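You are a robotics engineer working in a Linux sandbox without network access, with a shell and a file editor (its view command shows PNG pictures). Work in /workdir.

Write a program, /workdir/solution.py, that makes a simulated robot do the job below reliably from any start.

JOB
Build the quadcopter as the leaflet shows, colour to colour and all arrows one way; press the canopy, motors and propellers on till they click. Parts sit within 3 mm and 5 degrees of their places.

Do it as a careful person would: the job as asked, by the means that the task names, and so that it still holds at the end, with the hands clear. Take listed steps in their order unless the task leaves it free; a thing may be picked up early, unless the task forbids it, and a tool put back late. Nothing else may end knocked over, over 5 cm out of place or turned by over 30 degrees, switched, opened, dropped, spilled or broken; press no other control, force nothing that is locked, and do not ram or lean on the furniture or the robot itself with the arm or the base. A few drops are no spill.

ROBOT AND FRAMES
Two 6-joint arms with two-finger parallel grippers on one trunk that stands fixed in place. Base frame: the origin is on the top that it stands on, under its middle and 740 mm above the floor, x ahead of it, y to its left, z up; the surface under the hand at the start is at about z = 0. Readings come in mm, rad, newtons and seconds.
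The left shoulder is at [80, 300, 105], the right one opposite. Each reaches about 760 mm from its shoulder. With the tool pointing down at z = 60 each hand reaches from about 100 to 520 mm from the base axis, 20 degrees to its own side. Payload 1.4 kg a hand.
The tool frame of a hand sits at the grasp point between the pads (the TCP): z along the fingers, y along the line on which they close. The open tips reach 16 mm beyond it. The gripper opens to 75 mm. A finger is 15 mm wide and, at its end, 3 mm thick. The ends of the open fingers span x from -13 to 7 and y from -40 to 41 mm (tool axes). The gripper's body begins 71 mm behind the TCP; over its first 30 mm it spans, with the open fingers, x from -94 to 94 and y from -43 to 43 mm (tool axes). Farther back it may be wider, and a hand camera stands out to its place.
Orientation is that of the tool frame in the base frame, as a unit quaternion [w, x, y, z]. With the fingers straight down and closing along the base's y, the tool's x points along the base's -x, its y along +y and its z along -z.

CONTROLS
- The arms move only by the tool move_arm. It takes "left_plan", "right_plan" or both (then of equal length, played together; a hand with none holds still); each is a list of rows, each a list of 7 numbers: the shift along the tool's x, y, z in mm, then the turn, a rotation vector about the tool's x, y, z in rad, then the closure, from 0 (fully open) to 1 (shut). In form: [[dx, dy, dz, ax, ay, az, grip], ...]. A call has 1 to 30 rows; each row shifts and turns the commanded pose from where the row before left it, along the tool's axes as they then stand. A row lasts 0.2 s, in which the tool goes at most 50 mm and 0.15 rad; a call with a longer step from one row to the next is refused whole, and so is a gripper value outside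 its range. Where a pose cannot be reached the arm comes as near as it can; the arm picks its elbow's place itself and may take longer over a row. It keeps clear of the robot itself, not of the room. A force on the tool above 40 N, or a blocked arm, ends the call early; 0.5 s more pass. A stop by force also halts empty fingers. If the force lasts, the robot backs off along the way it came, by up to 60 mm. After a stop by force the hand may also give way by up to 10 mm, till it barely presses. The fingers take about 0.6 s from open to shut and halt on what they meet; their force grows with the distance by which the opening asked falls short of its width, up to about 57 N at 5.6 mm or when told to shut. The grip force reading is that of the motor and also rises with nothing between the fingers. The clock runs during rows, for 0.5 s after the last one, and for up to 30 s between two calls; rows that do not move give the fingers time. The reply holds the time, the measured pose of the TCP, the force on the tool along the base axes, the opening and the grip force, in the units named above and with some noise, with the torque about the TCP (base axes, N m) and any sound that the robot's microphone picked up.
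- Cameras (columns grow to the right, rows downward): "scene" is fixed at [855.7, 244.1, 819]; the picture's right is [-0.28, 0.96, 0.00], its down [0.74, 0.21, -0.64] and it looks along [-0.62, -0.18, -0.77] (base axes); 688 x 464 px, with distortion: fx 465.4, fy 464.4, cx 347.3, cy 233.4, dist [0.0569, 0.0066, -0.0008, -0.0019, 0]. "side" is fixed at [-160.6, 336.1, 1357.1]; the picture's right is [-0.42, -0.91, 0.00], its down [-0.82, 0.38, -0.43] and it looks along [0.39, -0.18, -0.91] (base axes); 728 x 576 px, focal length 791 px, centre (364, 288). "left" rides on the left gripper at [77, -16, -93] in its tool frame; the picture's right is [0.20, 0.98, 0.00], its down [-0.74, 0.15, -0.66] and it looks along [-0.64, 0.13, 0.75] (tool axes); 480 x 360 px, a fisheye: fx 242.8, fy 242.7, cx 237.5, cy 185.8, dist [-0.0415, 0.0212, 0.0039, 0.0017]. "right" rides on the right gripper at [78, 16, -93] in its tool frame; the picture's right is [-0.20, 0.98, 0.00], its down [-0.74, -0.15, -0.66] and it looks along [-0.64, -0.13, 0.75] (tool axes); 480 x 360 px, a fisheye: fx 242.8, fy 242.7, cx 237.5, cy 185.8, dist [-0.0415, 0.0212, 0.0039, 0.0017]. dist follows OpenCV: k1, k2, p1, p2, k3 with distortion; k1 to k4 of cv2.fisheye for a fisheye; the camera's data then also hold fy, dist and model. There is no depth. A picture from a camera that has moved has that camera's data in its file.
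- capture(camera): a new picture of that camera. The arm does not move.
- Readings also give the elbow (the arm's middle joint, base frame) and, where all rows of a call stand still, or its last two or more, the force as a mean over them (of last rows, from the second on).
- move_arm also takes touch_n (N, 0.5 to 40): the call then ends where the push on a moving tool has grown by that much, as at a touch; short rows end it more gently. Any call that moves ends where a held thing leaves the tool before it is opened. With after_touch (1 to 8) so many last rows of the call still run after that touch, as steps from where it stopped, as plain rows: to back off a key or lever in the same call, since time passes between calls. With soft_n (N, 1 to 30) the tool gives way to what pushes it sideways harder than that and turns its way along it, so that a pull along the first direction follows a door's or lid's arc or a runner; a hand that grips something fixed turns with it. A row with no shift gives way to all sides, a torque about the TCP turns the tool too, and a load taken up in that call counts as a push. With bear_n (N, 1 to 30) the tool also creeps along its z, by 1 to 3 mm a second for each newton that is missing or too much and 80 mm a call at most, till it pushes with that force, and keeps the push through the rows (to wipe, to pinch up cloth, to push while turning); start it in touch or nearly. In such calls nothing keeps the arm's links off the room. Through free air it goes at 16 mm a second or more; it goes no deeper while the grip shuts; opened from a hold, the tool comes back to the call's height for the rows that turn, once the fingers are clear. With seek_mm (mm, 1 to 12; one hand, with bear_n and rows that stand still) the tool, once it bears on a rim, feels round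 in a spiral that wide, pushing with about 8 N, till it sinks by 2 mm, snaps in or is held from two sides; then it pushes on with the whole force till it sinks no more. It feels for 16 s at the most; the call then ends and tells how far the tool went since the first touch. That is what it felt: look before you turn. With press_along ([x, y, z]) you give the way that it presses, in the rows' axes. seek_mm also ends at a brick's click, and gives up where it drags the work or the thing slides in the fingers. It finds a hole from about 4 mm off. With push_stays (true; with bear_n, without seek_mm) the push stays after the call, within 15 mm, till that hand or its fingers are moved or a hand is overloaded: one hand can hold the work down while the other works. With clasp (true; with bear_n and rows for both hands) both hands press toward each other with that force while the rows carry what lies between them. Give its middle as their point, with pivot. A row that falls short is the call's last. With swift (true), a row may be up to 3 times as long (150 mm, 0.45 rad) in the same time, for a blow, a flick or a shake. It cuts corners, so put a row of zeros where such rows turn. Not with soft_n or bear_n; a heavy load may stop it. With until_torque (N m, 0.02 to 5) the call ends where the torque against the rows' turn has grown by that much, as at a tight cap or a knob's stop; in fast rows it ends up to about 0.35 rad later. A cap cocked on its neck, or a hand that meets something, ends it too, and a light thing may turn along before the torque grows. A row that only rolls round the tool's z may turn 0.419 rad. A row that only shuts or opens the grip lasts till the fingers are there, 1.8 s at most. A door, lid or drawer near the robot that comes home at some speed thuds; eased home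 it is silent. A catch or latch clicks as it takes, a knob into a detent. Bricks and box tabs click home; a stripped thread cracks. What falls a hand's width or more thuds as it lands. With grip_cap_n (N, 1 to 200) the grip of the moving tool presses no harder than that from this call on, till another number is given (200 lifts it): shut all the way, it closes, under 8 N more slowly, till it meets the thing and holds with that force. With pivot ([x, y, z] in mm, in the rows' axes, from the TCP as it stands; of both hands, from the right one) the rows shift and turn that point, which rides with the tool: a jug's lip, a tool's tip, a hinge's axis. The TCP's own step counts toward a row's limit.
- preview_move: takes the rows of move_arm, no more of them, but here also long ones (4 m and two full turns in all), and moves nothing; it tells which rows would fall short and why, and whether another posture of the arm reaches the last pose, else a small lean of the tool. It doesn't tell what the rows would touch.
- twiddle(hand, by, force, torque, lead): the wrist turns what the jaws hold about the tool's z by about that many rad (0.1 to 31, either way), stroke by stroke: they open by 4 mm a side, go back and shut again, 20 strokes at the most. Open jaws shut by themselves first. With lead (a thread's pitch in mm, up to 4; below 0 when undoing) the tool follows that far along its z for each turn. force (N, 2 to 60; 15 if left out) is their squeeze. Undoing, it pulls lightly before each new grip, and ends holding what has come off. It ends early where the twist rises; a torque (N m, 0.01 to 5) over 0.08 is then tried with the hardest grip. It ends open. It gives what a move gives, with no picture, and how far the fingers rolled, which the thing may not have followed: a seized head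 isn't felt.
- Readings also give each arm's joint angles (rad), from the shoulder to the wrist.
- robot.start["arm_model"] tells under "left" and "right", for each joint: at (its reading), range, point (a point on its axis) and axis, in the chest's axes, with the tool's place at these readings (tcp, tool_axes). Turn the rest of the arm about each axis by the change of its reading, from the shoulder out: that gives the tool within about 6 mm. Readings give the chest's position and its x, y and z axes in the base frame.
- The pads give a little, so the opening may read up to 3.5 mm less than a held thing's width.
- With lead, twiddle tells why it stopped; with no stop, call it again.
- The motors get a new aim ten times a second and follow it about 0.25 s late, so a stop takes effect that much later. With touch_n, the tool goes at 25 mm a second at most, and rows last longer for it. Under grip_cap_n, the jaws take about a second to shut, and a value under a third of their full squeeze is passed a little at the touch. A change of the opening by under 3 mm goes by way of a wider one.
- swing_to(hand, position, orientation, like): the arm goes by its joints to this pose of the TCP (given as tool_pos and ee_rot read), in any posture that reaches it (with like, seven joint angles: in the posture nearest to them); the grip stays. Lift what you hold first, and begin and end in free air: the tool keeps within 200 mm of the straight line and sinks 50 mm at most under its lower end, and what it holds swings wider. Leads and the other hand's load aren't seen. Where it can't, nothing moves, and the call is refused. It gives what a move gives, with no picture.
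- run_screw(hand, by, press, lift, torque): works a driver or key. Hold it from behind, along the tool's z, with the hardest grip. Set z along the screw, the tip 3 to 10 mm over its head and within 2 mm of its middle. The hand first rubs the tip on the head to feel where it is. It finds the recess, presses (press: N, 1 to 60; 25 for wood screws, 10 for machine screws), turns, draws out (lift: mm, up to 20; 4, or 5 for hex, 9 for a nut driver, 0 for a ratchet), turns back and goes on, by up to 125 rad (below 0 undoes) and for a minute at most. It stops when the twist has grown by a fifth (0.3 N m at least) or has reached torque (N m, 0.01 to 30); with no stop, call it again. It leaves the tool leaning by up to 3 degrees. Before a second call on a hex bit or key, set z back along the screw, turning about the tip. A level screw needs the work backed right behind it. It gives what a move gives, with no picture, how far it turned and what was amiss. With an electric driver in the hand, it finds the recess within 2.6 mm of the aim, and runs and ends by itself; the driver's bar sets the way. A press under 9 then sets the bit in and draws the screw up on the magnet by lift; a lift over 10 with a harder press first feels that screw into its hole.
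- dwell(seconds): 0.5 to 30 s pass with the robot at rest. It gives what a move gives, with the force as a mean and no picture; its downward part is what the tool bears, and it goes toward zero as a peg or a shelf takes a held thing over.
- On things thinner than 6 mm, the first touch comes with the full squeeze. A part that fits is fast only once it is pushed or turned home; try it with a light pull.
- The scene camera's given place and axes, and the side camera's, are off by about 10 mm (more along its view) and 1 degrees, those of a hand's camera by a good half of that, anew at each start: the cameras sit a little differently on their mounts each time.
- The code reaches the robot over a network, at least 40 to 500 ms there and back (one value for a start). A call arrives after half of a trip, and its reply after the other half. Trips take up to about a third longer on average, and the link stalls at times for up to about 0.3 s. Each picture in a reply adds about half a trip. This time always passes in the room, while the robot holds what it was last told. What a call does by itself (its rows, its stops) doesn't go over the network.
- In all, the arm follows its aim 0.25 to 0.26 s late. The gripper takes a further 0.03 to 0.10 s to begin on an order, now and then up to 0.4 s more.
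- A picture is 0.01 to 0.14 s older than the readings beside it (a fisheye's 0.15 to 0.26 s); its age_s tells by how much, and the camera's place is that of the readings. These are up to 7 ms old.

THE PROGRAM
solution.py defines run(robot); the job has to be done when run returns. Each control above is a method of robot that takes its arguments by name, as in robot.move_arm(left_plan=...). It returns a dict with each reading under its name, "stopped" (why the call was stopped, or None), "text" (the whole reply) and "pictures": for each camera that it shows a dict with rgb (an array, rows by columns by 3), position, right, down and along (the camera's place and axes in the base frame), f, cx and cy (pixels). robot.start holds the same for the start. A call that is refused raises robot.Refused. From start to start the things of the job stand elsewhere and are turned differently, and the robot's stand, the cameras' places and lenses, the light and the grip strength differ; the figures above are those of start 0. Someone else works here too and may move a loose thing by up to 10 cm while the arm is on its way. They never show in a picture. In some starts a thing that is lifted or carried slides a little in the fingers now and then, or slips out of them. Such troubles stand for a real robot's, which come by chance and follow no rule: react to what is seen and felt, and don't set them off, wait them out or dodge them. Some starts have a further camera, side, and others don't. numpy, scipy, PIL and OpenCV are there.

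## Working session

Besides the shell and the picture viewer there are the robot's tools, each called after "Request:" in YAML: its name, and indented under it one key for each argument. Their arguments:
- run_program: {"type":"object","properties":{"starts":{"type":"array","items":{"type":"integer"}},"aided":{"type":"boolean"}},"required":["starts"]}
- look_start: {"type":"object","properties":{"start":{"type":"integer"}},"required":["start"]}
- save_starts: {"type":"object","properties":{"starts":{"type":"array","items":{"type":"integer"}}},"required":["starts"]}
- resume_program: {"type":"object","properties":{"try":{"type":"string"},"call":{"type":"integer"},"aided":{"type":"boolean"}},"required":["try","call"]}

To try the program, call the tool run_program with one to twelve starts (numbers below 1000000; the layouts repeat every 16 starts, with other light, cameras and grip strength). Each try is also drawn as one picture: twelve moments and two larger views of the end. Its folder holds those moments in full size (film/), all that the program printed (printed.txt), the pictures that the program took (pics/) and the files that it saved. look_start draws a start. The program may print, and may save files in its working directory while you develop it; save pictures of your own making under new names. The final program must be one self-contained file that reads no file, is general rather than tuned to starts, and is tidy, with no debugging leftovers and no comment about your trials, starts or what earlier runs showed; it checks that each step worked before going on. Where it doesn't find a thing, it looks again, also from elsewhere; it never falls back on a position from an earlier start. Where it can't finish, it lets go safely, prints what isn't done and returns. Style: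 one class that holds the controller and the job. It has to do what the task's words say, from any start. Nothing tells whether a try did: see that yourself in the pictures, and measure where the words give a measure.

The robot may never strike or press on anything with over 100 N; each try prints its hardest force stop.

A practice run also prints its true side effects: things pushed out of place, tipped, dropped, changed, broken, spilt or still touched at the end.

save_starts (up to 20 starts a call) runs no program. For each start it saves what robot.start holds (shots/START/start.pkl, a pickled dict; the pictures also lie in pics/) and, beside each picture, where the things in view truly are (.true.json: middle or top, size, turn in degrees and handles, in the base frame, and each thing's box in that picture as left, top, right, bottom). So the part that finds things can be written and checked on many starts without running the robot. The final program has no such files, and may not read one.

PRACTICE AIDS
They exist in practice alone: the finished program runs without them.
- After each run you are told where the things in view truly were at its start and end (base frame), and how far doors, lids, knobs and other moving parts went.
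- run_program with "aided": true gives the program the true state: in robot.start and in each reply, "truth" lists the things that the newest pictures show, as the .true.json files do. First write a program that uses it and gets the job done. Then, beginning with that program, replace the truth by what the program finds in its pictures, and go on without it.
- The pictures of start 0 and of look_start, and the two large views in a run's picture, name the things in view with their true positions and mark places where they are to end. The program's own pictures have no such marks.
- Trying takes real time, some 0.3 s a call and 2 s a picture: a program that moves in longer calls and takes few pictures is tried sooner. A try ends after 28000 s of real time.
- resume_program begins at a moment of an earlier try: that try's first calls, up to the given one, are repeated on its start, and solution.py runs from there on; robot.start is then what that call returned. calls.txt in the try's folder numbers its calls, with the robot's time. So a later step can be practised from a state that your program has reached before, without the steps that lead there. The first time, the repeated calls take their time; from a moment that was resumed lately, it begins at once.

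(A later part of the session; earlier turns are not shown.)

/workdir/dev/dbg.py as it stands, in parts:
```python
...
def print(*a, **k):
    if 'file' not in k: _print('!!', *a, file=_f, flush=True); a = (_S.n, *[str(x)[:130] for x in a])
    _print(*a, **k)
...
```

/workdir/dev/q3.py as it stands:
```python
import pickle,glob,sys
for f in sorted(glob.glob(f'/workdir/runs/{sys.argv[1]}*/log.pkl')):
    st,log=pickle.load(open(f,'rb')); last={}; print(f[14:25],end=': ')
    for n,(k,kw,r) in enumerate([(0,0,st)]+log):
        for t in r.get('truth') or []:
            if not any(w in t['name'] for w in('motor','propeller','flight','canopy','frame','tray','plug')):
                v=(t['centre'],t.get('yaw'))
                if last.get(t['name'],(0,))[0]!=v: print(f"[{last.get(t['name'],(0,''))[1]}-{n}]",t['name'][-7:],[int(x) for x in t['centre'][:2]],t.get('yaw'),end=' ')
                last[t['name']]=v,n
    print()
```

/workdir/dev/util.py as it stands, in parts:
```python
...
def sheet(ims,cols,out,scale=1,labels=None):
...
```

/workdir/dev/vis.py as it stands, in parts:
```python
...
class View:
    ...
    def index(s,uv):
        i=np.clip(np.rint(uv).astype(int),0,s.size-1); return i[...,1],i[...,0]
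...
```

```bash
cd /workdir; cat src/f_move.py
```

```text
    # ------------------------------------------------------------------------ moving

    def aim_at_rest(self, arm):
        arm.aim, arm.command = arm.angles.copy(), linkage(arm, arm.angles)[0]

    def renew_command(self, arm):
        """Rows give only steps, so the commanded pose drifts; a swing on the spot sets it anew."""
        angles = np.clip(arm.aim, arm.low + .02, arm.high - .02)
        tool = linkage(arm, angles)[0]
        place, turn = tool[:3, 3].round(1), Rotation.from_matrix(tool[:3, :3]).as_quat().round(4)
        with suppress(self.robot.Refused):
            self.read(self.robot.swing_to(hand=arm.name, position=place.tolist(), orientation=np.roll(turn, 1).tolist(),
                                          like=np.insert(angles, 2, 0).tolist()))
            arm.aim, arm.command = angles, pose(place, Rotation.from_quat(turn).as_rotvec())

    def send(self, arm, aims, rest=1, **options):
        """Plays joint aims as rows, rounded so that the commanded pose stays known, then rests for some rows."""
        aims, rows = np.clip(aims, arm.low + .004, arm.high - .004), []
        for tool in linkage(arm, aims)[0]:
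            shift, turn = gap(inv(arm.command) @ tool, pose()).reshape(2, 3)
            arm.command = arm.command @ pose(shift.round(1), turn.round(4))
            rows.append([*shift.round(1).tolist(), *turn.round(4).tolist(), arm.grip])
        rows += [[0] * 6 + [arm.grip]] * rest
        arm.aim = aims[-1]
        for first in range(0, len(rows), 30):
            reply = self.robot.move_arm(**{arm.name + "_plan": rows[first:first + 30]}, **options)
            self.read(reply)
            if reply["stopped"] or "short by" in reply["text"]:
                self.aim_at_rest(arm)
                raise RuntimeError(reply["stopped"] or f"the {arm.name} arm fell short")

    def follow(self, arm, corners, stride=40, rest=1):
        """Goes through these joint angles, aiming ahead by as much as friction holds each joint back."""
        aims, angles = [], arm.angles
        for corner in corners:
            way = np.sign(corner - angles) * (np.abs(corner - angles) > .002)
            aims = aims or [angles + arm.bias + arm.trail * way]
            goal = corner + arm.bias + arm.trail * way
            aims += list(in_steps(arm, aims[-1], goal, stride))
            angles = corner
        self.send(arm, [*in_steps(arm, arm.aim, aims[0], 40), *aims[1:]], rest)
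        return way

    def learn_friction(self, arm, way):
        surprise = np.clip(arm.aim - arm.angles - arm.bias - arm.trail * way, -.008, .008) * np.abs(way)
        arm.bias += .1 * surprise
        arm.trail = np.clip(arm.trail + .1 * surprise * way, .3 * TRAIL, 2 * TRAIL)

    def move(self, arm, goal, stride=12, rest=1):
        """Takes the tool straight to a pose nearby."""
        start = self.tool(arm)
        step = gap(goal, start)
        line = np.array([nudged(start, share * step) for share in np.linspace(0, 1, int(norm(step[:3]) / 24) + 2)[1:]])
        return self.follow(arm, joint_angles(arm, line, np.tile(arm.angles, (len(line), 1)), .015)[0], stride, rest)

    def settle(self, arm, goal, within):
        """Corrects till the tool is near enough to a pose; returns how far off it is."""
        for _ in range(4):
            self.learn_friction(arm, self.move(arm, goal, 8))
            miss = norm(gap(goal, self.tool(arm))[:3])
            if miss < within:
                break
            within *= 1.25
        return miss

    def aloft(self, arm, angles):
        """Angles at which hand and load have risen straight up to the safe height."""
        tool, points = true_tool(arm, angles)[0], hand_points(75, arm.side)
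        if arm.load:
            points = np.vstack([points, apply(arm.load.local, arm.load.shape.corners)])
        return joint_angles(arm, raised(tool, max(SAFE_HEIGHT - apply(tool, points)[:, 2].min(), 0)), angles)[0]

    def drawn_in(self, arm, angles):
        """Angles at which the hand has drawn back from the leaflet ahead, the mast and the other arm."""
        inward = -arm.side * arm.axes[0, 2]
        angles = np.r_[inward * min(inward * angles[0], 1), angles[1:]]
        tool = true_tool(arm, angles)[0]
        out = (tool @ [0, 0, -110, 1])[:2] - arm.points[0, :2]
        tool[:2, 3] += unit(out) * np.clip(norm(out), 200, 230) - out
        return joint_angles(arm, tool, angles)[0]

    def route(self, arm, goal):
        """Joint angles that lead up and over everything to a pose, or to the safe height above it."""
        start, end = self.aloft(arm, arm.angles), self.aloft(arm, joint_angles(arm, goal)[0])
        corners = [start, end]
        if abs(end[0] - start[0]) > .2 or abs(end[5] - start[5]) > .5:
            across = np.linspace(self.drawn_in(arm, start), self.drawn_in(arm, end), 3)
            corners[1:1] = [self.aloft(arm, angles) for angles in across]
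        return [a for a, b in zip(corners, corners[1:]) if norm(a - b) > .02 < norm(a - arm.angles)] + [end]

    def travel(self, arm, goal):
        arm.goal = goal
        self.learn_friction(arm, self.follow(arm, self.route(arm, goal), 25 if arm.load else 40, rest=2))
        self.renew_command(arm)

    def rise(self, arm):
        self.move(arm, true_tool(arm, self.aloft(arm, arm.angles))[0])

    def station(self, arm, turn, reach, height, lean, roll):
        turn, lean, roll = np.radians([-arm.side * turn, lean, -arm.side * roll])
        return yawed(turn, (*arm.points[0, :2], height)) @ pose((reach, 0, 0), (0, -lean, 0)) @ DOWN @ yawed(roll)

    def park(self, arm):
        if norm(gap(self.station(arm, *PARK), self.tool(arm))[:3]) > 40:
            self.working = arm
            self.travel(arm, self.station(arm, *PARK))

    def take_turn(self, arm):
        """One arm works at a time, with the other one out of its way."""
        for other in self.arms:
            if other is not arm:
                self.park(other)
        self.working = arm

    def set_fingers(self, arm, opening, squeeze=200):
        arm.grip = closure(opening)
        self.send(arm, [arm.aim], 3, grip_cap_n=squeeze)

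    def line_up(self, arm, part, goal):
        """Trims the wrist till a swing of the shoulder alone takes the part to goal; returns that swing.

        A dying wiggle frees the wrist's joints from their friction, so that they come to rest on their aims.
        """
        joints, terms = ([1, 3, 4], [0, 1, 2]) if part.radius else ([1, 3, 4, 5], [0, 1, 2, 5])
        wrist = np.arange(6) >= 3
        wiggle = np.outer(np.linspace(3.5, 0, 14) * (-1) ** np.arange(14), TRAIL * wrist)
        for count in range(8):
            tool, jacobian = true_tool(arm, arm.angles)
            held = self.where(part)
            jacobian[:3] += np.cross(jacobian[3:].T, held[:3, 3] - tool[:3, 3]).T
            step = np.zeros(6)
            step[joints] = solve(jacobian[np.ix_(terms, joints)], gap(goal, held)[terms])
            miss = np.hypot(norm(jacobian[:2] @ (step * wrist)), 40 * step[5])
            if miss > 12:
                raise RuntimeError(f"the {part.name} can't be brought over its place")
            if count and miss < .5 + .06 * count or count == 7:
                return step[1]
            self.send(arm, arm.angles + arm.bias + step * wrist + wiggle, 2)
            arm.bias += .2 * np.clip(arm.aim - arm.angles - arm.bias, -.006, .006)

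    def lower(self, arm, depth):
        """Lowers the hand slowly by depth, or till it stands on something; returns what is left to go."""
        level = self.tool(arm)[2, 3] - depth
        for _ in range(8):
            step = depth if depth < 11 else 8
            self.move(arm, raised(self.tool(arm), -step), 1)
            before, depth = depth, self.tool(arm)[2, 3] - level
            if depth < 3 or before - depth < step / 3:
                break
        return depth

    def press(self, arm, forces):
        """Pushes straight down with a slack wrist, harder and harder till there is a sound, and eases off."""
        heard = self.heard
        for force in forces:
            if self.clicked() or self.heard != heard:
                break
            push = -force * true_tool(arm, arm.angles)[1][2] / STIFFNESS
            push[1:3] += arm.trail[1:3] * np.sign(push[1:3])
            self.send(arm, in_steps(arm, arm.aim, arm.angles + arm.bias + push, 1.5), 2)
        self.send(arm, in_steps(arm, arm.aim, arm.angles + arm.bias, 8))

    # ------------------------------------------------------------------------ planning

    def room(self, arm, angles, tools, part, wider):
        """How much room the hand has at each of these poses, up to 8 mm; below 0 it touches something."""
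        hand = hand_points(part.width + 12 + wider, arm.side)
        points = apply(tools, hand)
        x, y, z = np.moveaxis(points, -1, 0)
        shoulder, elbow = linkage(arm, angles)[2][:, None, 1:3].transpose(2, 0, 1, 3)
        along = np.maximum(((points - shoulder) * unit(elbow - shoulder)).sum(2, keepdims=True), 0)
        rooms = [z - np.where(hand[:, 2] < -50, 16, -3),  # table and trays
                 np.hypot(x, y) - np.where(z < 90, 62, 38),  # the mast between the arms
                 (norm(points - shoulder - along * unit(elbow - shoulder), axis=2) - 42) / 4]  # its own upper arm
        rooms += [distance_to(shape, apply(inv(where), points), 8) for shape, where in self.others(part)]
        return np.min(rooms, (0, 2))

    def cost(self, arm, tools, part, slack=.2, wider=0):
        """How awkward each of these tool poses is; infinite where it is out of reach or touches something."""
        angles, short = joint_angles(arm, np.array([tools, raised(tools, 25)]), margin=.04)
        cost = np.where(short.max(0) < slack, 4 * short.max(0) + 3 * (np.pi - tilt_of(tools)) ** 2, np.inf)
        cost += .1 * angles[0, ..., 5] ** 2 + ramp(angles[1, ..., 2], .6, .2)
        cost += ramp(np.minimum(angles - arm.low, arm.high - angles).min((0, -1)), .15, .04)
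        for failed in self.failed:
            cost += 2 * (norm(gap(tools, failed) * [1, 1, 1, 80, 80, 80], axis=-1) < 25)
        for outward in ([1, 0, -.3], [0, arm.side, 0]):  # toward the sloping leaflet, and the next workplace
            outmost = (apply(tools, hand_points(75, arm.side)) @ outward).max(-1)
            cost += np.maximum(outmost - np.maximum(tools[..., :3, 3] @ outward + 50, 420), 0) / 25
        usable = np.isfinite(cost)
        room = self.room(arm, angles[0][usable], tools[usable], part, wider)
        cost[usable] += np.where(room > -1, 2 * ramp(room, 7, -1) ** 2, np.inf)
        return cost

    def holds(self, arm, part):
        """The tool's poses on a standing part, and what each costs at the seat or for the detour that it needs."""
        cost = self.cost(arm, self.seat(part) @ standing_grasps(part, ANY_TURN if part.radius else part.grips), part)
        if len(part.alike) > 1:
            cost = np.tile(cost.min(0), len(part.grips))
        return standing_grasps(part, part.grips).reshape(-1, 4, 4), np.minimum(cost.ravel(), DETOUR)

    def is_clear(self, arm, tool, margin):
        """Whether the robot gets to a pose without meeting itself, with a margin to all sides on its way down."""
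        corners = [arm.aim, *self.route(arm, tool)]
        over = np.vstack([arm.aim, *[in_steps(arm, *leg, 40) for leg in zip(corners, corners[1:])]])
        heights = np.linspace((true_tool(arm, corners[-1])[0] - tool)[2, 3], -3, 4)
        down = linkage(arm, joint_angles(arm, np.array([raised(tool, height) for height in heights]))[0])[0]
        path = linkage(arm, over[np.linspace(0, len(over) - 1, 15).astype(int)])[0]
        for side, order in zip(QUARTER_TURNS, SIDES * 2):
            path = np.vstack([path, pose(margin * yawed(side)[:3, 0]) @ down[::order]])
        rows = [[*row, arm.grip] for row in gap(inv(path[:-1]) @ path[1:], pose()).tolist()]
        return "would meet" not in self.robot.preview_move(**{arm.name + "_plan": rows})["text"]

    def choose(self, options):
        """The cheapest clear one of (cost, opening of an empty hand, arm, tool pose, ...), from its arm on."""
        options = [(cost + extra, margin, *more) for cost, *more in options if cost < np.inf
                   for extra, margin in ((0, 10), (6, 3))]
        for _, margin, opening, arm, tool, *more in sorted(options, key=lambda option: option[0])[:250]:
            self.take_turn(arm)
            if not arm.load and arm.grip != closure(opening):
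                self.set_fingers(arm, opening)
            if self.is_clear(arm, tool, margin):
                return arm, tool, *more
        return None

    def plan(self, part):
        """The easiest arm for a part, the tool's pose on it before and after closing, and the width held."""
        options = []
        for arm in self.arms:
            if part.radius and tilt_of(part.pose) > 1:
                holds, width = fallen_grasps(part)
                onward, twists = DETOUR * holds[:, 2, 2], NO_TURN
            else:
                holds, onward = self.holds(arm, part)
                width, twists = part.width, TWISTS if part.kind == "propeller" else NO_TURN
            for twist, cant in product(twists, CANTS[:1] if len(holds) > 100 else CANTS):
                wider = round(45 * np.sin(twist) ** 2)
                skewed = part.pose @ yawed(twist) @ holds @ pose((0, 0, 16), (cant, 0, 0)) @ pose((0, 0, -16))
                tools = raised(skewed, max((width + wider + 18) / 2 * abs(np.sin(cant)) - part.at[2] + 4, 0))
                risk = DETOUR * abs(cant) / CANTS[2] + 12 * twist ** 2
                costs = self.cost(arm, tools, part, 8, wider) + onward + risk
                opening = width + wider + (9 if self.failed else 14)
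                options += [(cost, opening, arm, tool, hold) for cost, tool, hold in zip(costs, tools, holds)]
        choice = self.choose(options)
        if not choice:
            part.lost = True
            raise RuntimeError("no hand can take it where it lies")
        arm, tool, hold = choice
        return arm, inv(part.pose) @ tool, hold, width

    def bare_spots(self, part):
        """A few places on the table with room for a part, the nearer the middle the better."""
        room = CELL * cv2.distanceTransform(np.pad(self.bare, 1).astype(np.uint8), cv2.DIST_L2, 5)[1:-1, 1:-1]
        for shape, where in self.others(part):
            room = np.minimum(room, norm(TABLE - where[:3, 3], axis=2) - norm(shape.corners[:, :2], axis=1).max())
        merit = np.minimum(room, norm(part.shape.corners, axis=1).max() + 15) - .04 * norm(TABLE - [240, 0, 0], axis=2)
        for _ in range(3):
            spot = TABLE.reshape(-1, 3)[merit.argmax()]
            merit[norm(TABLE - spot, axis=2) < 60] -= 12
            yield spot

    # ------------------------------------------------------------------------ the steps

    def look_from(self, arm, goal):
        if not self.choose([(0, 75, arm, goal)]):
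            return set()
        self.travel(arm, goal)
        return self.look(arm)

    def find(self, thing):
        """Looks round till a thing's place is certain, first near its last place."""
        views = [(arm, self.station(arm, *view)) for arm in self.arms for view in FURTHER_VIEWS]
        while views and not certain(thing):
            if thing.pose is not None:
                views.sort(key=lambda view: norm((view[1] @ [0, 0, 140, 1] - thing.pose[:, 3])[:2]))
            self.look_from(*views.pop(0))
        return certain(thing)

    def confirm(self, arm, thing):
        """Looks, and makes sure that a thing is still where it was."""
        before = thing.pose
        thing.lost = thing.name not in self.look(arm)
        if thing.lost or norm(gap(thing.pose, before) * [1, 1, 1, 40, 40, 40]) > 25:
            raise RuntimeError(f"the {thing.name} is not where it was last seen")

    def close_on(self, arm, part, approach, width):
        """Shuts the fingers on a part. They narrow where they land on a tray's rim, and go higher where they pinch it."""
        part.handled = True
        for height in (0, 5.5, 8):
            goal = raised(part.pose @ approach, height)
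            if self.settle(arm, goal, 1.4) > 3:
                self.move(arm, raised(self.tool(arm), 1))
                self.set_fingers(arm, width + 3)
                if self.settle(arm, goal, 2) > 7:
                    raise RuntimeError(f"the fingers did not get down to the {part.name}")
            self.forget(part.slots, 1, spread(2, 2, .5, .02, .02, .05))
            self.set_fingers(arm, 0)
            if arm.opening < width + .7:
                break
            self.set_fingers(arm, arm.opening + 6)
        if not width - 4.5 < arm.opening < width + .7:
            raise RuntimeError(f"the fingers missed the {part.name}")

    def pick(self, part):
        arm, approach, hold, width = self.plan(part)
        self.travel(arm, part.pose @ approach)
        self.confirm(arm, part)
        above = apply(part.pose, part.shape.corners)[:, 2].max() - (part.pose @ approach @ [0, 0, 16, 1])[2] + 10
        self.settle(arm, raised(part.pose @ approach, above), 3)
        self.confirm(arm, part)
        self.close_on(arm, part, approach, width)
        tips = hold @ pose((0, 0, 16))
        slip = gap(inv(self.tool(arm)) @ part.pose @ tips, pose((0, 0, 16))) * [1, 0, 1, 0, 1, 0]
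        part.local, part.doubt = nudged(pose((0, 0, 16)), slip) @ inv(tips), spread(1.5, .4, .7, .03, .03, .1)
        part.holder, arm.load, arm.held_width = arm, part, arm.opening
        self.rise(arm)
        if part.name not in self.look(arm) and width < 6:
            self.let_go(arm)
            raise RuntimeError(f"the {part.name} is not in the hand")

    def draw_off(self, arm):
        self.move(arm, self.tool(arm) @ pose((0, 0, -25)), 6)
        self.rise(arm)

    def let_go(self, arm):
        part = arm.load
        part.pose, part.holder, arm.load = self.where(part), None, None
        self.forget(part.slots, 0, spread(2, 2, 2.5, .04, .04, .05))
        self.set_fingers(arm, arm.opening + 12)
        self.draw_off(arm)

    def put_down(self, arm, part):
        """Stands a part on bare table, turned so that a new grasp serves better.

        Where the hand can't lean far enough, the part is left tipped and falls onto its foot, or else its side.
        """
        rests = np.array([yawed(turn, spot) for spot in self.bare_spots(part) for turn in ANY_TURN[::2]])
        onward = np.full(len(rests), 2.0 * DETOUR)
        for other in self.arms:
            holds, at_seat = self.holds(other, part)
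            onward = np.minimum(onward, (self.cost(other, rests[:, None] @ holds[:28], part) + at_seat[:28]).min(1))
        options = []
        axis = unit(np.array([1e-6 - part.local[2, 1], part.local[2, 0] * (part.kind != "propeller"), 0]))
        for tilt in np.radians([0, 10, 20, 28, 90, 120, 125, 180]):
            tipped = pose(turn=tilt * axis)
            tools = rests @ raised(tipped, -apply(tipped, part.shape.corners)[:, 2].min()) @ inv(part.local)
            costs = self.cost(arm, tools, part) + onward + 12 * tilt
            options += [(cost, 0, arm, tool, rest) for cost, tool, rest in zip(costs, tools, rests)]
        choice = self.choose(options)
        if not choice:
            raise RuntimeError("there is no room to put it down")
        _, goal, rest = choice
        self.travel(arm, goal)
        self.settle(arm, raised(goal, 9), 3)
        self.lower(arm, self.tool(arm)[2, 3] - goal[2, 3] + 1.5)
        self.press(arm, [])
        self.let_go(arm)
        part.pose = rest
        self.forget(part.slots, 1, spread(4, 4, 1, 0, 0, .05))
        part.lost = True
        self.look(arm)

    def enter(self, arm, part, turn, attempt):
        """Lines a held part up over its place and lowers it in; later attempts feel round the place."""
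        mouth = pose((0, 0, part.entry - part.seat))
        self.settle(arm, raised(self.seat(part, turn) @ mouth, 5) @ inv(part.local), 2.5)
        if part.kind == "propeller":
            self.set_fingers(arm, 0, 8 + 2 * attempt)  # a firm grip would prise the motor out of its cup
        self.confirm(arm, self.frame)
        goal = self.seat(part, turn) @ mouth
        if attempt > 1:
            goal[:2, 3] += 1.3 * np.cos(2.4 * attempt), 1.3 * np.sin(2.4 * attempt)
        hover = raised(goal, 5) @ inv(part.local)
        if norm(gap(hover, self.tool(arm))[:5] * [1, 1, 1.5, 120, 120]) > 4.5:
            self.settle(arm, hover, 2.5)
        swing = self.line_up(arm, part, goal) - 3.5 / true_tool(arm, arm.angles)[1][2, 1]
        self.forget(self.frame.slots, 1, spread(1.5, 1.5, 0, 0, 0, .015))
        self.follow(arm, [arm.angles + swing * np.eye(6)[1]], 1.2)
        proud = 2.3 * (part.kind == "propeller")
        if self.clicked():
            return True
        height = proud + self.lower(arm, self.where(part)[2, 3] - self.seat(part)[2, 3] - proud)
        return height < min(part.entry - part.seat, 8) - 2.4

    def press_home(self, part, height, width):
        """Presses on a part that is in its place: with shut fingers on its top, or with a grip of this width."""
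        holds = np.array([grasp((0, 0, height), turn, lean) for turn in (part.grips if width else ANY_TURN)
                          for lean in LEANS])
        tools = self.frame.pose @ self.mounting(part) @ holds
        opening = width + 12 if width else 0
        choice = self.choose([(cost + .3 * (arm is not self.working), opening, arm, tool, hold) for arm in self.arms
                              for cost, tool, hold in zip(self.cost(arm, tools, part), tools, holds)])
        if not choice:
            return
        arm, tool, hold = choice
        self.travel(arm, tool)
        self.confirm(arm, self.frame)
        self.settle(arm, raised(self.frame.pose @ self.mounting(part) @ hold, 28 if width else 8), 2)
        self.confirm(arm, self.frame)
        self.settle(arm, raised(self.frame.pose @ self.mounting(part) @ hold, 0 if width else 4), 1.5)
        if width:
            self.set_fingers(arm, 0)
        else:
            self.lower(arm, (self.tool(arm) - self.frame.pose @ self.mounting(part) @ hold)[2, 3])
        self.press(arm, FORCES)
        self.forget(self.frame.slots, 1, spread(1, 1, 0, 0, 0, .01))
        if width:
            self.set_fingers(arm, opening)
        self.draw_off(arm)

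    def insert(self, arm, part):
        """Brings a held part into its place; False if that can't be done with this hold on it."""
        tools = np.array([self.seat(part, turn) @ inv(part.local) for turn in part.alike])
        costs = self.cost(arm, tools, part, slack=1.5)
        from_above = tilt_of(part.local) > 2.4
        choice = from_above and self.choose([(cost, 0, arm, *more) for cost, *more in zip(costs, tools, part.alike)])
        if not choice:
            return False
        _, tool, turn = choice
        self.travel(arm, tool)
        self.confirm(arm, self.frame)
        for attempt in range(7):
            if self.enter(arm, part, turn, attempt):
                return True
            part.doubt = part.doubt + spread(1, .2, 1, .01, .03, .01)
            self.move(arm, raised(self.tool(arm), part.entry + 5 - self.where(part)[2, 3]), 4)
        self.failed.append(tool)
        return False

    def inspect(self, arm, part):
        """Looks at a placed part; at one that won't click also from another side, which tells its height."""
        seen = self.look(arm)
        if not part.presses:
            tools = self.frame.pose @ [grasp((0, 0, SAFE_HEIGHT), turn, 0) for turn in ANY_TURN]
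            costs = self.cost(arm, tools, part, slack=8) + 3 * tools[:, :3, 0] @ self.tool(arm)[:3, 0]
            seen |= self.look_from(arm, tools[costs.argmin()])
        part.lost = part.name not in seen

    def sits_right(self, part):
        """Whether a part is seen in its place; one that is still to be pressed stands a little proud and loose."""
        misses = gap(np.array([self.seat(part, turn) for turn in part.alike]), part.pose) / (2 if part.presses else 1)
        return norm(misses[0, :2]) < 2.8 and abs(misses[0, 2]) < 2.8 and norm(misses[:, 3:], axis=1).min() < .085

    def carry(self, part):
        """Takes a part to its place, or else to where it can be taken better."""
        if not part.holder:
            self.pick(part)
        arm = part.holder
        if self.insert(arm, part):
            self.press(arm, part.forces)
            self.let_go(arm)
            self.inspect(arm, part)
        else:
            self.put_down(arm, part)

    def secure(self, part):
        """Presses a placed part till it clicks; after a pop also the parts round it, till the loose one is fast."""
        suspects = sorted((self.topmost | {part.place: part}).values(),
                          key=lambda other: norm(np.subtract(other.place, part.place)))
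        for suspect, press in [(suspect, press) for suspect in suspects for press in suspect.presses]:
            self.press_home(suspect, *press)
            if self.clicked() or "pop" not in self.heard:
                break
        return self.clicked()

    def recover(self):
        """After trouble: notes a part that has slipped away, frees the hand, and looks."""
        arm, part = self.working, self.working.load
        if part and arm.opening < arm.held_width - 3:
            part.pose, part.holder, part.lost, arm.load = self.where(part), None, True, None
            part.pose[2, 3] = 0
            self.forget(part.slots, 0, spread(10, 10, 3, .05, .05, .2))
        elif arm.goal is not None:
            self.failed.append(arm.goal)
        with suppress(RuntimeError, self.robot.Refused):
            if not arm.load and arm.grip == 1:
                self.set_fingers(arm, arm.opening + 12)
            self.rise(arm)
        self.renew_command(arm)
        self.look(arm)

    def mount(self, part):
        self.heard, self.failed = "", []
        for _ in range(12):
            try:
                while self.unseen_views:
                    self.look_from(*self.unseen_views.pop(0))
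                if self.clicked() and part.holder:
                    self.let_go(part.holder)
                if self.clicked():
                    return True
                if not (self.find(self.frame) and self.find(part)):
                    return False
                if not part.holder and self.sits_right(part) and (
                        not part.presses or self.secure(part) or self.secure(part)):
                    return True
                self.carry(part)
            except (RuntimeError, self.robot.Refused) as trouble:
                print(f"{part.name}: {trouble}")
                self.recover()
        return False

    def join(self, part):
        """From here on a mounted part counts as a piece of the frame, and local is its pose on that."""
        part.local, self.topmost[part.place] = self.mounting(part), part
        solids = [(apply(part.local, np.array(corners)), paint) for corners, paint in part.shape.solids]
        self.frame.shape = make_shape(self.frame.shape.solids + solids)

    def build(self):
        while self.parts and self.mount(self.parts[0]):
            self.join(self.parts.pop(0))
        for arm in self.arms * 2:
            try:
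                if arm.load:
                    self.put_down(arm, arm.load)
                self.park(arm)
            except (RuntimeError, self.robot.Refused) as trouble:
                print(trouble)
                self.recover()
        print("Not mounted: " + ", ".join(part.name for part in self.parts) if self.parts else "The quadcopter is built.")


def run(robot):
    QuadcopterBuilder(robot).build()
```

```bash
cd /workdir/dev; export OMP_NUM_THREADS=1; cat sh.py; python sh.py 030_start86 65 70 77 258; cat dbg.py
```

```text
import sys; from util import *
d=glob.glob(f'../runs/{sys.argv[1]}')[0]; N=[int(a) for a in sys.argv[2:]]
sheet([cv2.imread(f'{d}/o{n:04d}.jpg')[:560,120:840] for n in N],3 if len(N)!=4 else 2,'../v/a.png',.8 if len(N)>4 else 1,N)


# ======== practice-only logging ========
import sys, pickle, traceback, time
np.set_printoptions(precision=1, suppress=True, linewidth=250)
_D = np.array([1, 1, 1, 57.3, 57.3, 57.3]); _f = open('dbg.txt', 'w'); _S = Record(n=0, pics=0, log=[], fits=[], truth={}, view=None)
def L(*a): print(*a, file=_f, flush=True)
class _Robot:
    def __init__(s, r): s.r = r; s.start = r.start; s.Refused = r.Refused
    def __getattr__(s, k):
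        def call(**kw):
            _S.n += 1; r = getattr(s.r, k)(**kw); _S.last = r; _S.log.append((k, kw, r))
            if k == 'capture': _S.truth = {t['name']: t for t in r.get('truth') or []}
            if k == 'preview_move' and ('would' in r['text'] and 'meet' in r['text']): L(_S.n, 'preview', r['text'][:200].replace('\n', ' '))
            return r
        return call
_fit = fit
def fit(view, shape, *a, **k):
    f = _fit(view, shape, *a, **k); _S.fits.append((shape, f)); return f
def _stack(): return '>'.join(f.name for f in traceback.extract_stack() if hasattr(QuadcopterBuilder, f.name) and f.name not in ('send', 'follow', 'build', 'look', 'mount', 'carry') and f.lineno < _L0)
_L0 = sys._getframe().f_lineno
class _B(QuadcopterBuilder):
    def find_camera(s, arm, p):
        super().find_camera(arm, p); L('camera', arm.name, round(_S.fits[-1][1].score, 2), arm.camera[:3, 3])
    def send(s, arm, aims, *a, **k):
        try: return super().send(arm, aims, *a, **k)
        finally:
            r = _S.last; h = arm.name; x = ''
            if arm.load and s.frame.pose is not None:
                g = inv(s.seat(arm.load)) @ s.where(arm.load)
                if norm(g[:2, 3]) < 30: x = f'rel {g[:3, 3]} tilt {tilt_of(g) * 57.3:.1f} yaw {np.arctan2(g[1, 0], g[0, 0]) * 57.3:.1f}'
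            extra = [l for l in r['text'].split('\n') if not l.startswith(('time_s', 'left_', 'right_', 'chest', 'left joints', 'right joints'))]
            if h + '_force' in r: L(_S.n, h[0], _stack(), s.tool(arm)[:3, 3], 'w', arm.opening, 'F', np.round(r[h + '_force']).astype(int), x, *extra)
    def take_view(s, arm):
        _S.view = super().take_view(arm); _S.log[-1][1].update(pull=arm.aim - arm.bias - arm.angles, cam=_S.view.camera); return _S.view
    def look(s, arm, *a, **k):
        _S.fits.clear(); t0 = time.process_time(); seen = super().look(arm, *a, **k); t0 = time.process_time() - t0; v = _S.view
        im = cv2.resize(v.rgb[:300, :, ::-1].astype(np.uint8), None, fx=2, fy=2, interpolation=cv2.INTER_CUBIC); out = []
        for t in s.things:
            sc = [f for sh, f in _S.fits if sh is t.shape]
            if sc: f = max(sc, key=lambda f: f.score); out.append(f"{t.name[0] if any(t.place) else ''}{t.kind[:2]}{'' if t.name in v.seen else '?'}{int(f.score * 100)}{'L' * t.lost}")
            if t.pose is None or not sc: continue
            for p in outline(v, t.shape, s.where(t), s.others(t), step=4).pixels: cv2.circle(im, (int(p[0] * 16 + 4), int(p[1] * 16 + 4)), 5, (255, 255, 0) if t.name in v.seen else (255, 0, 255), -1, cv2.LINE_AA, 3)
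        cv2.imwrite(f'o{_S.n:04d}.jpg', im); L(_S.n, arm.name[0], _stack(), 'LOOK', *out, f'({t0:.1f}s)')
        if arm.load: L('    local', arm.load.local[:3, 3], gap(arm.load.local, s.nominal)[3:] * 57.3, 'sd', np.sqrt(arm.load.doubt.diagonal()) * _D)
        p = s.parts[0] if s.parts else None; T = _S.truth
        if p and 'quadcopter frame' in T and p.handled:
            for n, t in T.items():
                if n.endswith(p.name):
                    F = T['quadcopter frame']; G = inv(yawed(np.radians(F['yaw']), (*F['centre'][:2], 0))); d = apply(G, np.array([t['centre']]))[0][:2] - p.place
                    if norm(d) < 30: L('    TRUE', d, t['foot_top_z'], 'tilt', t.get('tilt'), 'yaw', t['yaw'] - F['yaw'], 'frame', F['centre'], F['yaw'])
        return seen
    def plan(s, part):
        t0 = time.process_time(); r = super().plan(part); arm, approach, hold, width = r; s.nominal = inv(hold)
        L('== PICK', part.name, arm.name, part.pose[:3, 3], 'tilt', round(tilt_of(part.pose) * 57.3, 1), 'lean', round(180 - tilt_of(hold) * 57.3), round(180 - tilt_of(approach) * 57.3), 'q', joint_angles(arm, part.pose @ approach)[0], f'({time.process_time() - t0:.1f}s)')
        return r
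    def sits_right(s, part):
        r = super().sits_right(part); g = inv(s.seat(part)) @ part.pose
        if norm(g[:2, 3]) < 30: L('== SITS', part.name, r, g[:3, 3], f'tilt {tilt_of(g) * 57.3:.1f} yaw {np.arctan2(g[1, 0], g[0, 0]) * 57.3:.1f}')
        return r
    def join(s, part):
        if part.presses: s.sits_right(part)
        if s.heard not in ('', 'snap'): print('heard', part.name, s.heard)
        super().join(part)
    def enter(s, arm, part, turn, attempt):
        if attempt: print('attempt', attempt, part.name)
        return super().enter(arm, part, turn, attempt)
    def put_down(s, arm, part):
        print('put down', part.name); cv2.imwrite(f'bare{_S.n:04d}.png', 255 * s.bare.astype(np.uint8)); return super().put_down(arm, part)
_print = print
def print(*a, **k):
    if 'file' not in k: _print('!!', *a, file=_f, flush=True); a = (_S.n, *[str(x)[:130] for x in a])
    _print(*a, **k)
def run(robot):
    try: _B(_Robot(robot)).build()
    finally: pickle.dump((robot.start, _S.log), open('log.pkl', 'wb'))
```

View /workdir/v/a.png

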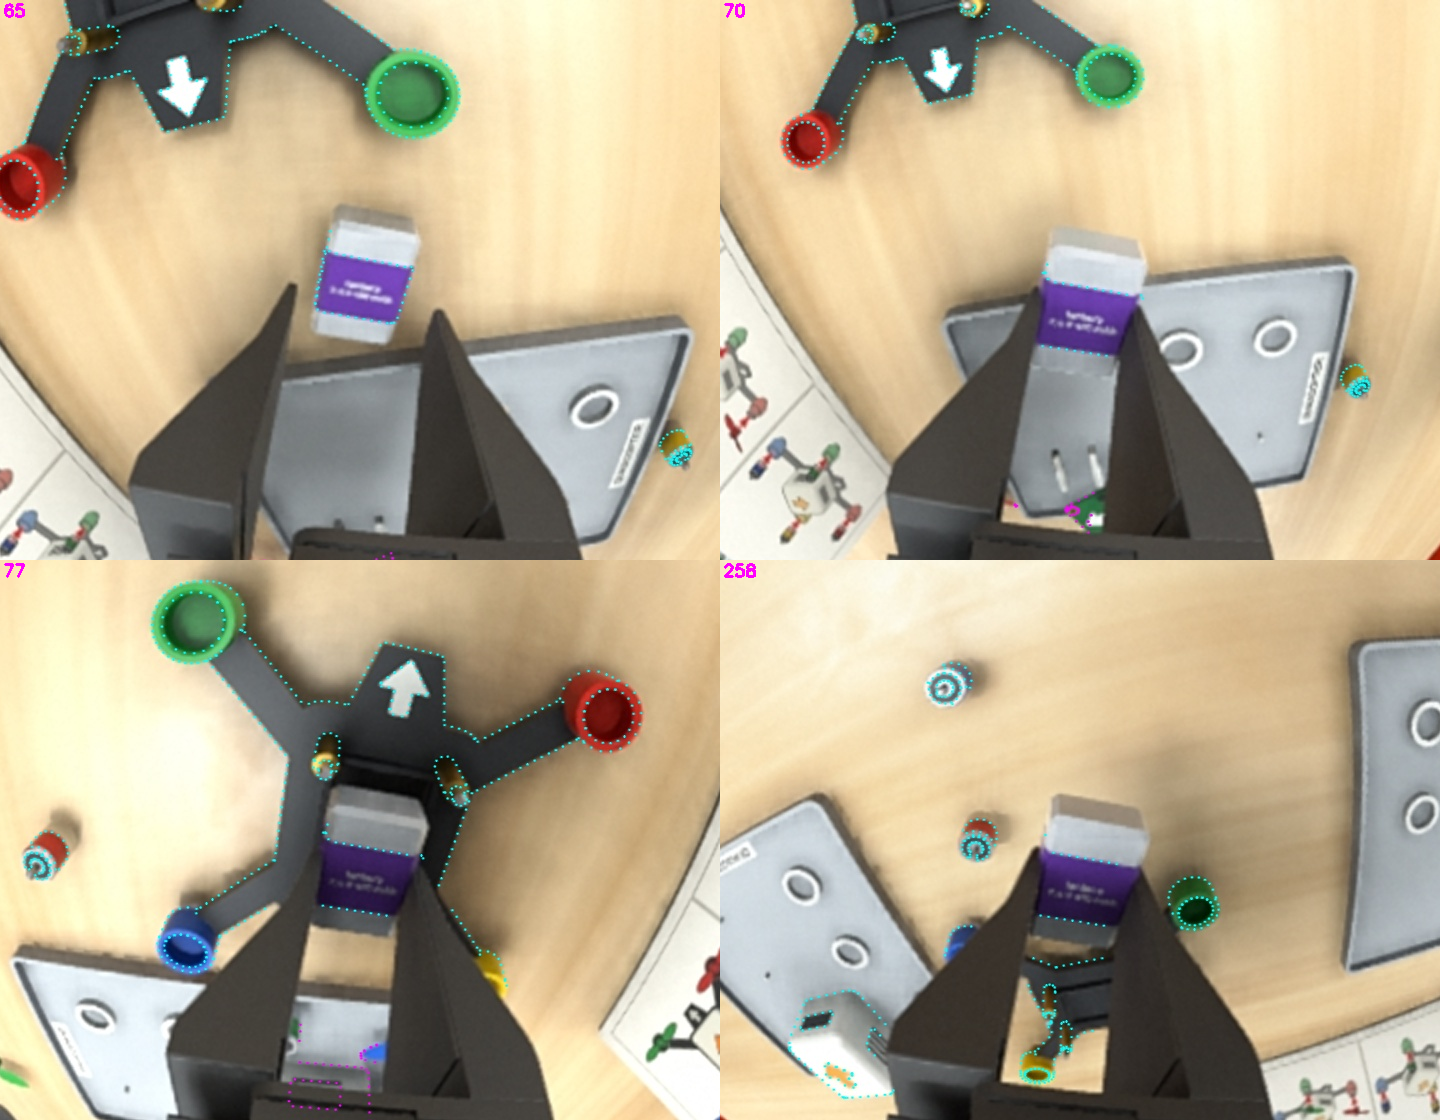

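```bash
cd /workdir/dev; export OMP_NUM_THREADS=1; python - <<'E'
from util import *
d='../runs/030_start86'
N=[65,70,161,258]
sheet([cv2.resize(cv2.imread(f'{d}/o{n:04d}.jpg')[190:400,400:590],None,fx=2,fy=2,interpolation=cv2.INTER_CUBIC) for n in N],4,'../v/a.png',1,N)
E
cat rp.py; for r in ../runs/030_start* ../runs/027_start*; do echo $r $(grep -m2 '^camera' $r/dbg.txt) '|' $(grep -m1 'PICK battery' $r/dbg.txt | cut -c17-22) $(grep -m1 ' local' $r/dbg.txt | cut -c1-60) $(grep -m1 TRUE $r/dbg.txt | cut -c1-22) $(grep -c 'attempt.*battery' $r/dbg.txt); done
```

```text
# replay of a logged run: prints both-way-up scores of propellers
import sys,pickle,glob
import main as M
from main import *
np.set_printoptions(precision=1,suppress=True,linewidth=220)
class End(BaseException): pass
class R:
    Refused=OSError
    def __init__(s,run,last): s.start,s.log=pickle.load(open(glob.glob(f'../runs/*{run}/log.pkl')[0],'rb')); s.n=0; s.last=last
    def __getattr__(s,k):
        def call(**kw):
            if s.n>=min(s.last,len(s.log)) or s.log[s.n][0]!=k: raise End
            s.n+=1; return s.log[s.n-1][2]
        return call
F2=pose((0,0,22),(np.pi,0,0))
class B(QuadcopterBuilder):
    def track(s,view,thing):
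        distance = norm(thing.pose[:3, 3] - view.camera[:3, 3])
        if thing.kind=='propeller' and distance<260 and thing.pose[2,3]<25:
            doubt = s.expectation(view, thing, thing.pose)[1]; on_side = abs(thing.pose[2, 2]) < .5
            search = int(np.clip(3 * view.focal[0] / distance * np.sqrt(doubt.diagonal()[:3].max()), 4, 30))
            sh=make_shape(thing.shape.solids+[(rod(2.3,-.05,0,count=10),'shaded '+thing.paint)])
            f=[fit(view,sh,p,d,s.others(thing),search,(min(search,8),3,2)) for p,d in ((thing.pose,doubt),(thing.pose@FLIP@yawed(np.pi*on_side),doubt),(thing.pose@F2@yawed(np.pi*on_side),doubt),(thing.pose@F2@yawed(np.pi*on_side),doubt+spread(2,2,2,.1,.1,.03)))]
            if f[0].shown>.6: print(s.robot.n,thing.name[0],int(distance),'tilt',int(tilt_of(thing.pose)*57.3),*[int(x.score*100) for x in f],'<<<'*bool(max(x.score for x in f[2:])>f[0].score))
        super().track(view,thing)
if __name__=='__main__':
    try: B(R(sys.argv[1],int(sys.argv[2]))).build()
    except End: pass
../runs/030_start102 camera left 0.95 [ 78.8 -10. -89.5] camera right 0.93 [ 74.1 13.1 -86.5] | left [ local [ 0.6 0. 24.4] [ 0. 0.1 -0.1] sd [0.7 0.4 0.6 TRUE [-1.1 1.9] [ 0
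../runs/030_start32 camera left 0.95 [ 72. -19.4 -87.7] camera right 0.91 [ 76.9 11. -92.8] | left [ local [-0.2 -0. 24.1] [ 0.1 -0.2 -1. ] sd [0.6 0.4 0.6 TRUE [1.7 1.5] [76 0
../runs/030_start33 camera left 0.93 [ 73.1 -16.1 -88. ] camera right 0.93 [ 78.9 11.4 -92.6] | left [ local [ 2.1 -0. 26.5] [-0. -0.4 -0. ] sd [0.6 0.4 0.6 TRUE [0.9 1.1] [77 0
../runs/030_start39 camera left 0.92 [ 84.5 -17.4 -96. ] camera right 0.89 [ 70.3 19.2 -90.8] | left [ local [ 0.8 0. 25.9] [ 0. -0.5 -0.3] sd [0.6 0.4 0.6 TRUE [0.9 2. ] [79 0
../runs/030_start44 camera left 0.9 [ 72.5 -21.5 -92.3] camera right 0.89 [ 82.1 22.4 -98.1] | left [ local [-0.2 -0. 25.8] [-0. 0. 0.2] sd [0.6 0.4 0.6 TRUE [-1. -0.2] [ 0
../runs/030_start45 camera left 0.93 [ 83.3 -15.5 -93.8] camera right 0.95 [ 76.2 15.6 -88. ] | left [ local [-5.3 0. 27.2] [-0.1 0.9 -0.3] sd [0.7 0.3 0.5 TRUE [-0.1 1. ] [ 0
../runs/030_start46 camera left 0.9 [ 77.1 -10.7 -88.3] camera right 0.98 [ 89. 21.7 -89.8] | left [ local [ 1.1 0. 24.1] [ 0.1 -0.2 -0.4] sd [0.6 0.4 0.6 TRUE [2. 0.9] [78 0
../runs/030_start51 camera left 0.96 [ 70.1 -14.8 -84. ] camera right 0.84 [ 81.5 22.9 -105.4] | left [ local [ 1. -0. 25.3] [ 0. 0.4 -0.1] sd [0.6 0.4 0.6 TRUE [ 1. -0.1] [ 0
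../runs/030_start75 camera left 0.91 [ 83.8 -16. -93.4] camera right 0.93 [ 71.6 14.4 -85.7] | left [ local [-1. -0. 25.1] [-0. -0.4 0.3] sd [0.7 0.4 0.6 TRUE [-1. -1.] [77 0
../runs/030_start79 camera left 0.86 [ 76.4 -12.1 -99.9] camera right 0.86 [ 90.7 8. -100.8] | right local [ 1.1 0. 27.8] [-0. 0.1 -0.4] sd [0.6 0.4 0.6 TRUE [ 0. -0.] [77 0
../runs/030_start86 camera left 0.82 [ 81.3 -19.7 -106.4] camera right 0.9 [ 79.1 17.4 -99.2] | left [ local [ 3.1 0. 25.4] [ 0.1 0. -0.3] sd [0.6 0.4 0.6 TRUE [0.8 4. ] [73 12
../runs/030_start87 camera left 0.94 [ 78.2 -14.9 -90.4] camera right 0.89 [ 87.7 16.1 -97.6] | left [ local [ 0.7 0. 25.7] [ 0. -0.4 0.2] sd [0.6 0.4 0.6 TRUE [-1. 1.] [78 0
../runs/027_start23 camera left 0.96 [ 69. -13.6 -82.5] camera right 0.91 [ 85.7 18.8 -92.2] | left [ local [ 3.6 0. 26.9] [ 0. 0.2 -0.2] sd [0.8 0.4 0.7 TRUE [-2. 0.9] [ 0
../runs/027_start32 camera left 0.95 [ 72. -19.4 -87.7] camera right 0.91 [ 76.9 11. -92.8] | left [ local [-0.6 -0. 24.3] [ 0. -0.3 -0.2] sd [0.6 0.4 0.6 TRUE [-0.5 1.9] [ 3
../runs/027_start34 camera left 0.9 [ 78.9 -10.4 -88.1] camera right 0.89 [ 76.1 7.5 -91.1] | left [ local [ 2.1 0. 25.6] [-0. 0. 0.3] sd [0.7 0.4 0.6 TRUE [ 1.1 -0.9] [ 0
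../runs/027_start36 camera left 0.9 [ 74.4 -16.6 -90.1] camera right 0.9 [ 64.3 8.6 -85.9] | left [ local [ 1.3 0. 25.9] [0. 0.1 0.4] sd [0.6 0.4 0.6 1.7 TRUE [ 0.5 -2.2] [ 0
../runs/027_start37 camera left 0.94 [ 85.4 -18.9 -92.9] camera right 0.88 [ 76.9 13.8 -93.9] | left [ local [-1. -0. 24.1] [-0. 0.1 -0.4] sd [0.7 0.4 0.6 TRUE [-0.5 -2.2] [ 0
../runs/027_start38 camera left 0.95 [ 80.1 -16.4 -93. ] camera right 0.99 [ 73.9 11.3 -80.1] | left [ local [-0.2 0. 24.2] [ 0. -0. -0.] sd [0.7 0.4 0.6 1.7 TRUE [0.8 3. ] [78 0
../runs/027_start39 camera left 0.92 [ 84.5 -17.4 -96. ] camera right 0.89 [ 70.3 19.2 -90.8] | left [ local [ 2.1 -0. 25.1] [ 0. -0.2 0.2] sd [0.6 0.4 0.6 TRUE [0. 0.] [79.0 0
../runs/027_start40 camera left 0.96 [ 69.7 -21.1 -83.2] camera right 0.94 [ 68.8 15.1 -84.5] | left [ local [-1. -0. 25.4] [0. 0.8 0.9] sd [0.6 0.4 0.6 1.7 TRUE [ 1. -1.] [79 0
../runs/027_start41 camera left 0.94 [ 80.4 -11.8 -92.7] camera right 0.91 [ 84.1 18.6 -97.5] | left [ local [-0.3 0. 24.6] [-0. -0.2 -0.4] sd [0.7 0.4 0.6 TRUE [ 1. -0.2] [ 0
../runs/027_start42 camera left 0.93 [ 59.1 -14. -79.3] camera right 0.91 [ 72.2 16.5 -92.4] | left [ local [ 1.4 -0. 24.2] [-0. -0.2 0. ] sd [0.6 0.4 0.6 TRUE [0. 0.] [78.0 0
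../runs/027_start63 camera left 0.89 [ 84.3 -19.1 -101.9] camera right 0.89 [ 73.6 19.1 -93.1] | right local [ 0.2 0. 27. ] [-0. -0.2 -0.3] sd [0.6 0.4 0.6 TRUE [-0.7 1.2] [ 0
../runs/027_start70 camera left 0.92 [ 85.8 -11.6 -99.2] camera right 0.97 [ 78.6 24.8 -86.9] | left [ local [ 0.8 -0. 24.7] [ 0. 0. -0.1] sd [0.7 0.4 0.6 TRUE [-0.1 2. ] [ 0
```

View /workdir/v/a.png

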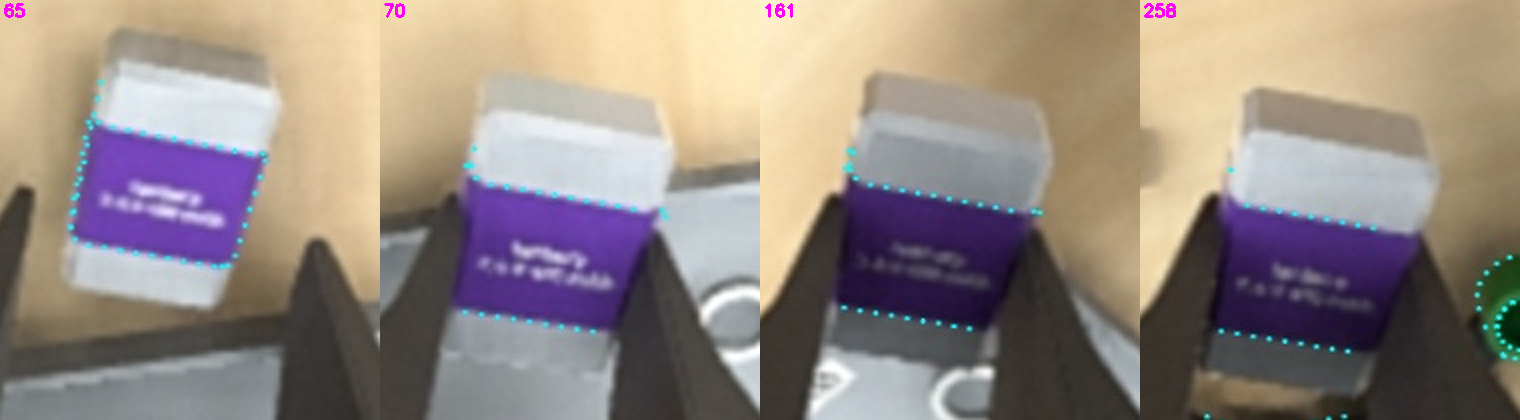

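```bash
cd /workdir/dev; export OMP_NUM_THREADS=1; python q3.py 030; cat > q4.py <<'E'
import re,glob,sys,numpy as np
np.set_printoptions(precision=1,suppress=True,linewidth=200)
num=lambda s:np.array([float(x) for x in re.findall(r'-?\d+\.?\d*',s)])
seat={'battery':16,'board':36,'canopy':16,'motor':16,'propeller':38}; H={'battery':18,'board':14,'canopy':45,'motor':30,'propeller':17}
rows={k:[] for k in seat}
for f in sorted(glob.glob('../runs/027*/dbg.txt')+glob.glob('../runs/030*/dbg.txt')):
    kind=None
    for l in open(f):
        if l.startswith('== PICK'):
            kind=[k for k in seat if k in l][0]; first=True; pz=num(l[l.index('['):l.index(']')])[2]; lean=num(l[l.index('lean'):])[0]; cur=None
        elif 'close_on>set_fingers' in l: gz=num(l[l.index('['):l.index(']')])[2]
        elif ' rel ' in l:
            rel=num(l[l.index(' rel '):])
            if 'enter>lower' in l and cur is not None and not cur[-1]: cur[-2]=rel[2]
        elif l.startswith('    local'): loc=num(l)[:6]
        elif 'LOOK' in l: ent='enter>confirm' in l; n=l.split()[0]
        elif l.startswith('    TRUE') and ent and first:
            t=num(l.replace('None','0')); first=False
            cur=[f.split('/')[2],n,loc,lean,gz-pz,(t[2]+t[3]-H[kind])/2-seat[kind]-rel[2],t[:2]-rel[:2],t[4],0,0]; rows[kind].append(cur)
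        elif l.startswith('!! attempt') and cur: cur[-1]+=1
for k,R in rows.items():
    e=np.array([r[5] for r in R]); print(k,len(R),'dz',e.mean().round(1),e.std().round(1),'attempts',np.bincount([r[-1] for r in R]))
    for r in R:
        if abs(r[5]-np.median(e))>2.2 or r[-1]>0: print('  ',r[0],r[1],r[2][[0,2,4]],'lean',r[3],'gz %.1f dz %.1f'%(r[4],r[5]),r[6],'tilt',r[7],'stop',r[8],'att',r[9])
E
python q4.py
```

```text
030_start10: [-0] leaflet [636, 235] -85.0 [-308] le lead [648, 630] None 
030_start32: [-8] leaflet [632, -26] -82.0 
030_start33: [-8] leaflet [637, 48] -94.0 [-28] g chart [286, 720] 90.0 [-222] le lead [648, 430] None 
030_start39: [-8] leaflet [597, -37] -96.0 [-309] le lead [648, 530] None 
030_start44: [-8] leaflet [637, 26] -84.0 
030_start45: [-0] leaflet [574, -150] -87.0 
030_start46: [-0] le lead [648, 430] None [-8] leaflet [632, 8] -80.0 [-28] g chart [286, 720] 90.0 
030_start51: [-0] leaflet [538, 137] -85.0 
030_start75: [-8] leaflet [583, 18] -81.0 
030_start79: [-12] leaflet [598, -60] -93.0 [-399] le lead [598, 380] None [394-412] leaflet [601, -61] -94.0 
030_start86: [-0] leaflet [636, 235] -85.0 [-478] le lead [648, 630] None 
030_start87: [-8] leaflet [597, -37] -96.0 [-293] le lead [648, 530] None 
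battery 27 dz -0.0 1.0 attempts [24  0  0  1  0  0  2]
   027_start32 107 [ 0.2 24.8  0.5] lean 0.0 gz 23.7 dz -2.4 [-0.5  2.1] tilt 3.0 stop 6.5 att 3
   030_start86 77 [ 3.2 25.5  0.4] lean 0.0 gz 24.9 dz -3.0 [-0.1  3. ] tilt 2.0 stop 6.9 att 6
   030_start86 167 [ 2.7 27.1  1.9] lean 0.0 gz 24.1 dz -2.8 [ 0.  -2.7] tilt 2.0 stop 6.5 att 6
board 24 dz 0.5 0.4 attempts [23  1]
   030_start45 141 [-0.2 21.5  0.1] lean 10.0 gz 20.6 dz 0.9 [-0.8 -0.5] tilt 1.0 stop 4.2 att 1
canopy 24 dz 0.0 0.4 attempts [24]
motor 96 dz 1.4 0.7 attempts [93  2  1]
   027_start39 280 [ 3.3 32.8 -0.1] lean 10.0 gz 31.2 dz 0.2 [-0.4  0.6] tilt 1.0 stop 6.7 att 1
   030_start39 273 [ 3.8 33.  -2.1] lean 10.0 gz 31.1 dz -3.4 [-2.9  1.4] tilt 4.0 stop 10.6 att 2
   030_start44 286 [ 6.3 31.8 -0.6] lean 20.0 gz 32.0 dz 1.1 [0.1 1.4] tilt 1.0 stop 6.3 att 1
propeller 94 dz -0.3 0.7 attempts [88  4  0  2]
   027_start34 416 [ 0.8 25.4  1.8] lean 20.0 gz 26.4 dz -1.6 [1.3 2.3] tilt 6.0 stop 8.9 att 3
   027_start42 416 [ 0.5 28.4  0.8] lean 0.0 gz 31.3 dz -1.1 [-0.6 -0.7] tilt 10.0 stop 7.5 att 1
   027_start63 418 [ 3.2 21.9 -0.6] lean 20.0 gz 21.9 dz -1.8 [-3.8 -1. ] tilt 1.0 stop 8.3 att 1
   027_start70 303 [-0.7 20.8  0.1] lean 0.0 gz 21.5 dz 0.1 [ 1.  -0.2] tilt 0.0 stop 5.8 att 1
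   030_start75 423 [ 0.7 20.2  0.1] lean 0.0 gz 21.6 dz -0.6 [0.  0.5] tilt 0.0 stop 6.7 att 1
   030_start86 493 [ 0.1 22.2  0.8] lean 0.0 gz 22.6 dz -0.2 [-0.3  1. ] tilt 1.0 stop 5.7 att 3
   030_start87 483 [ 1.9 20.   6.8] lean 10.0 gz 22.6 dz -2.8 [ 1.2 -1.2] tilt 1.0 stop 5.2 att 0
```

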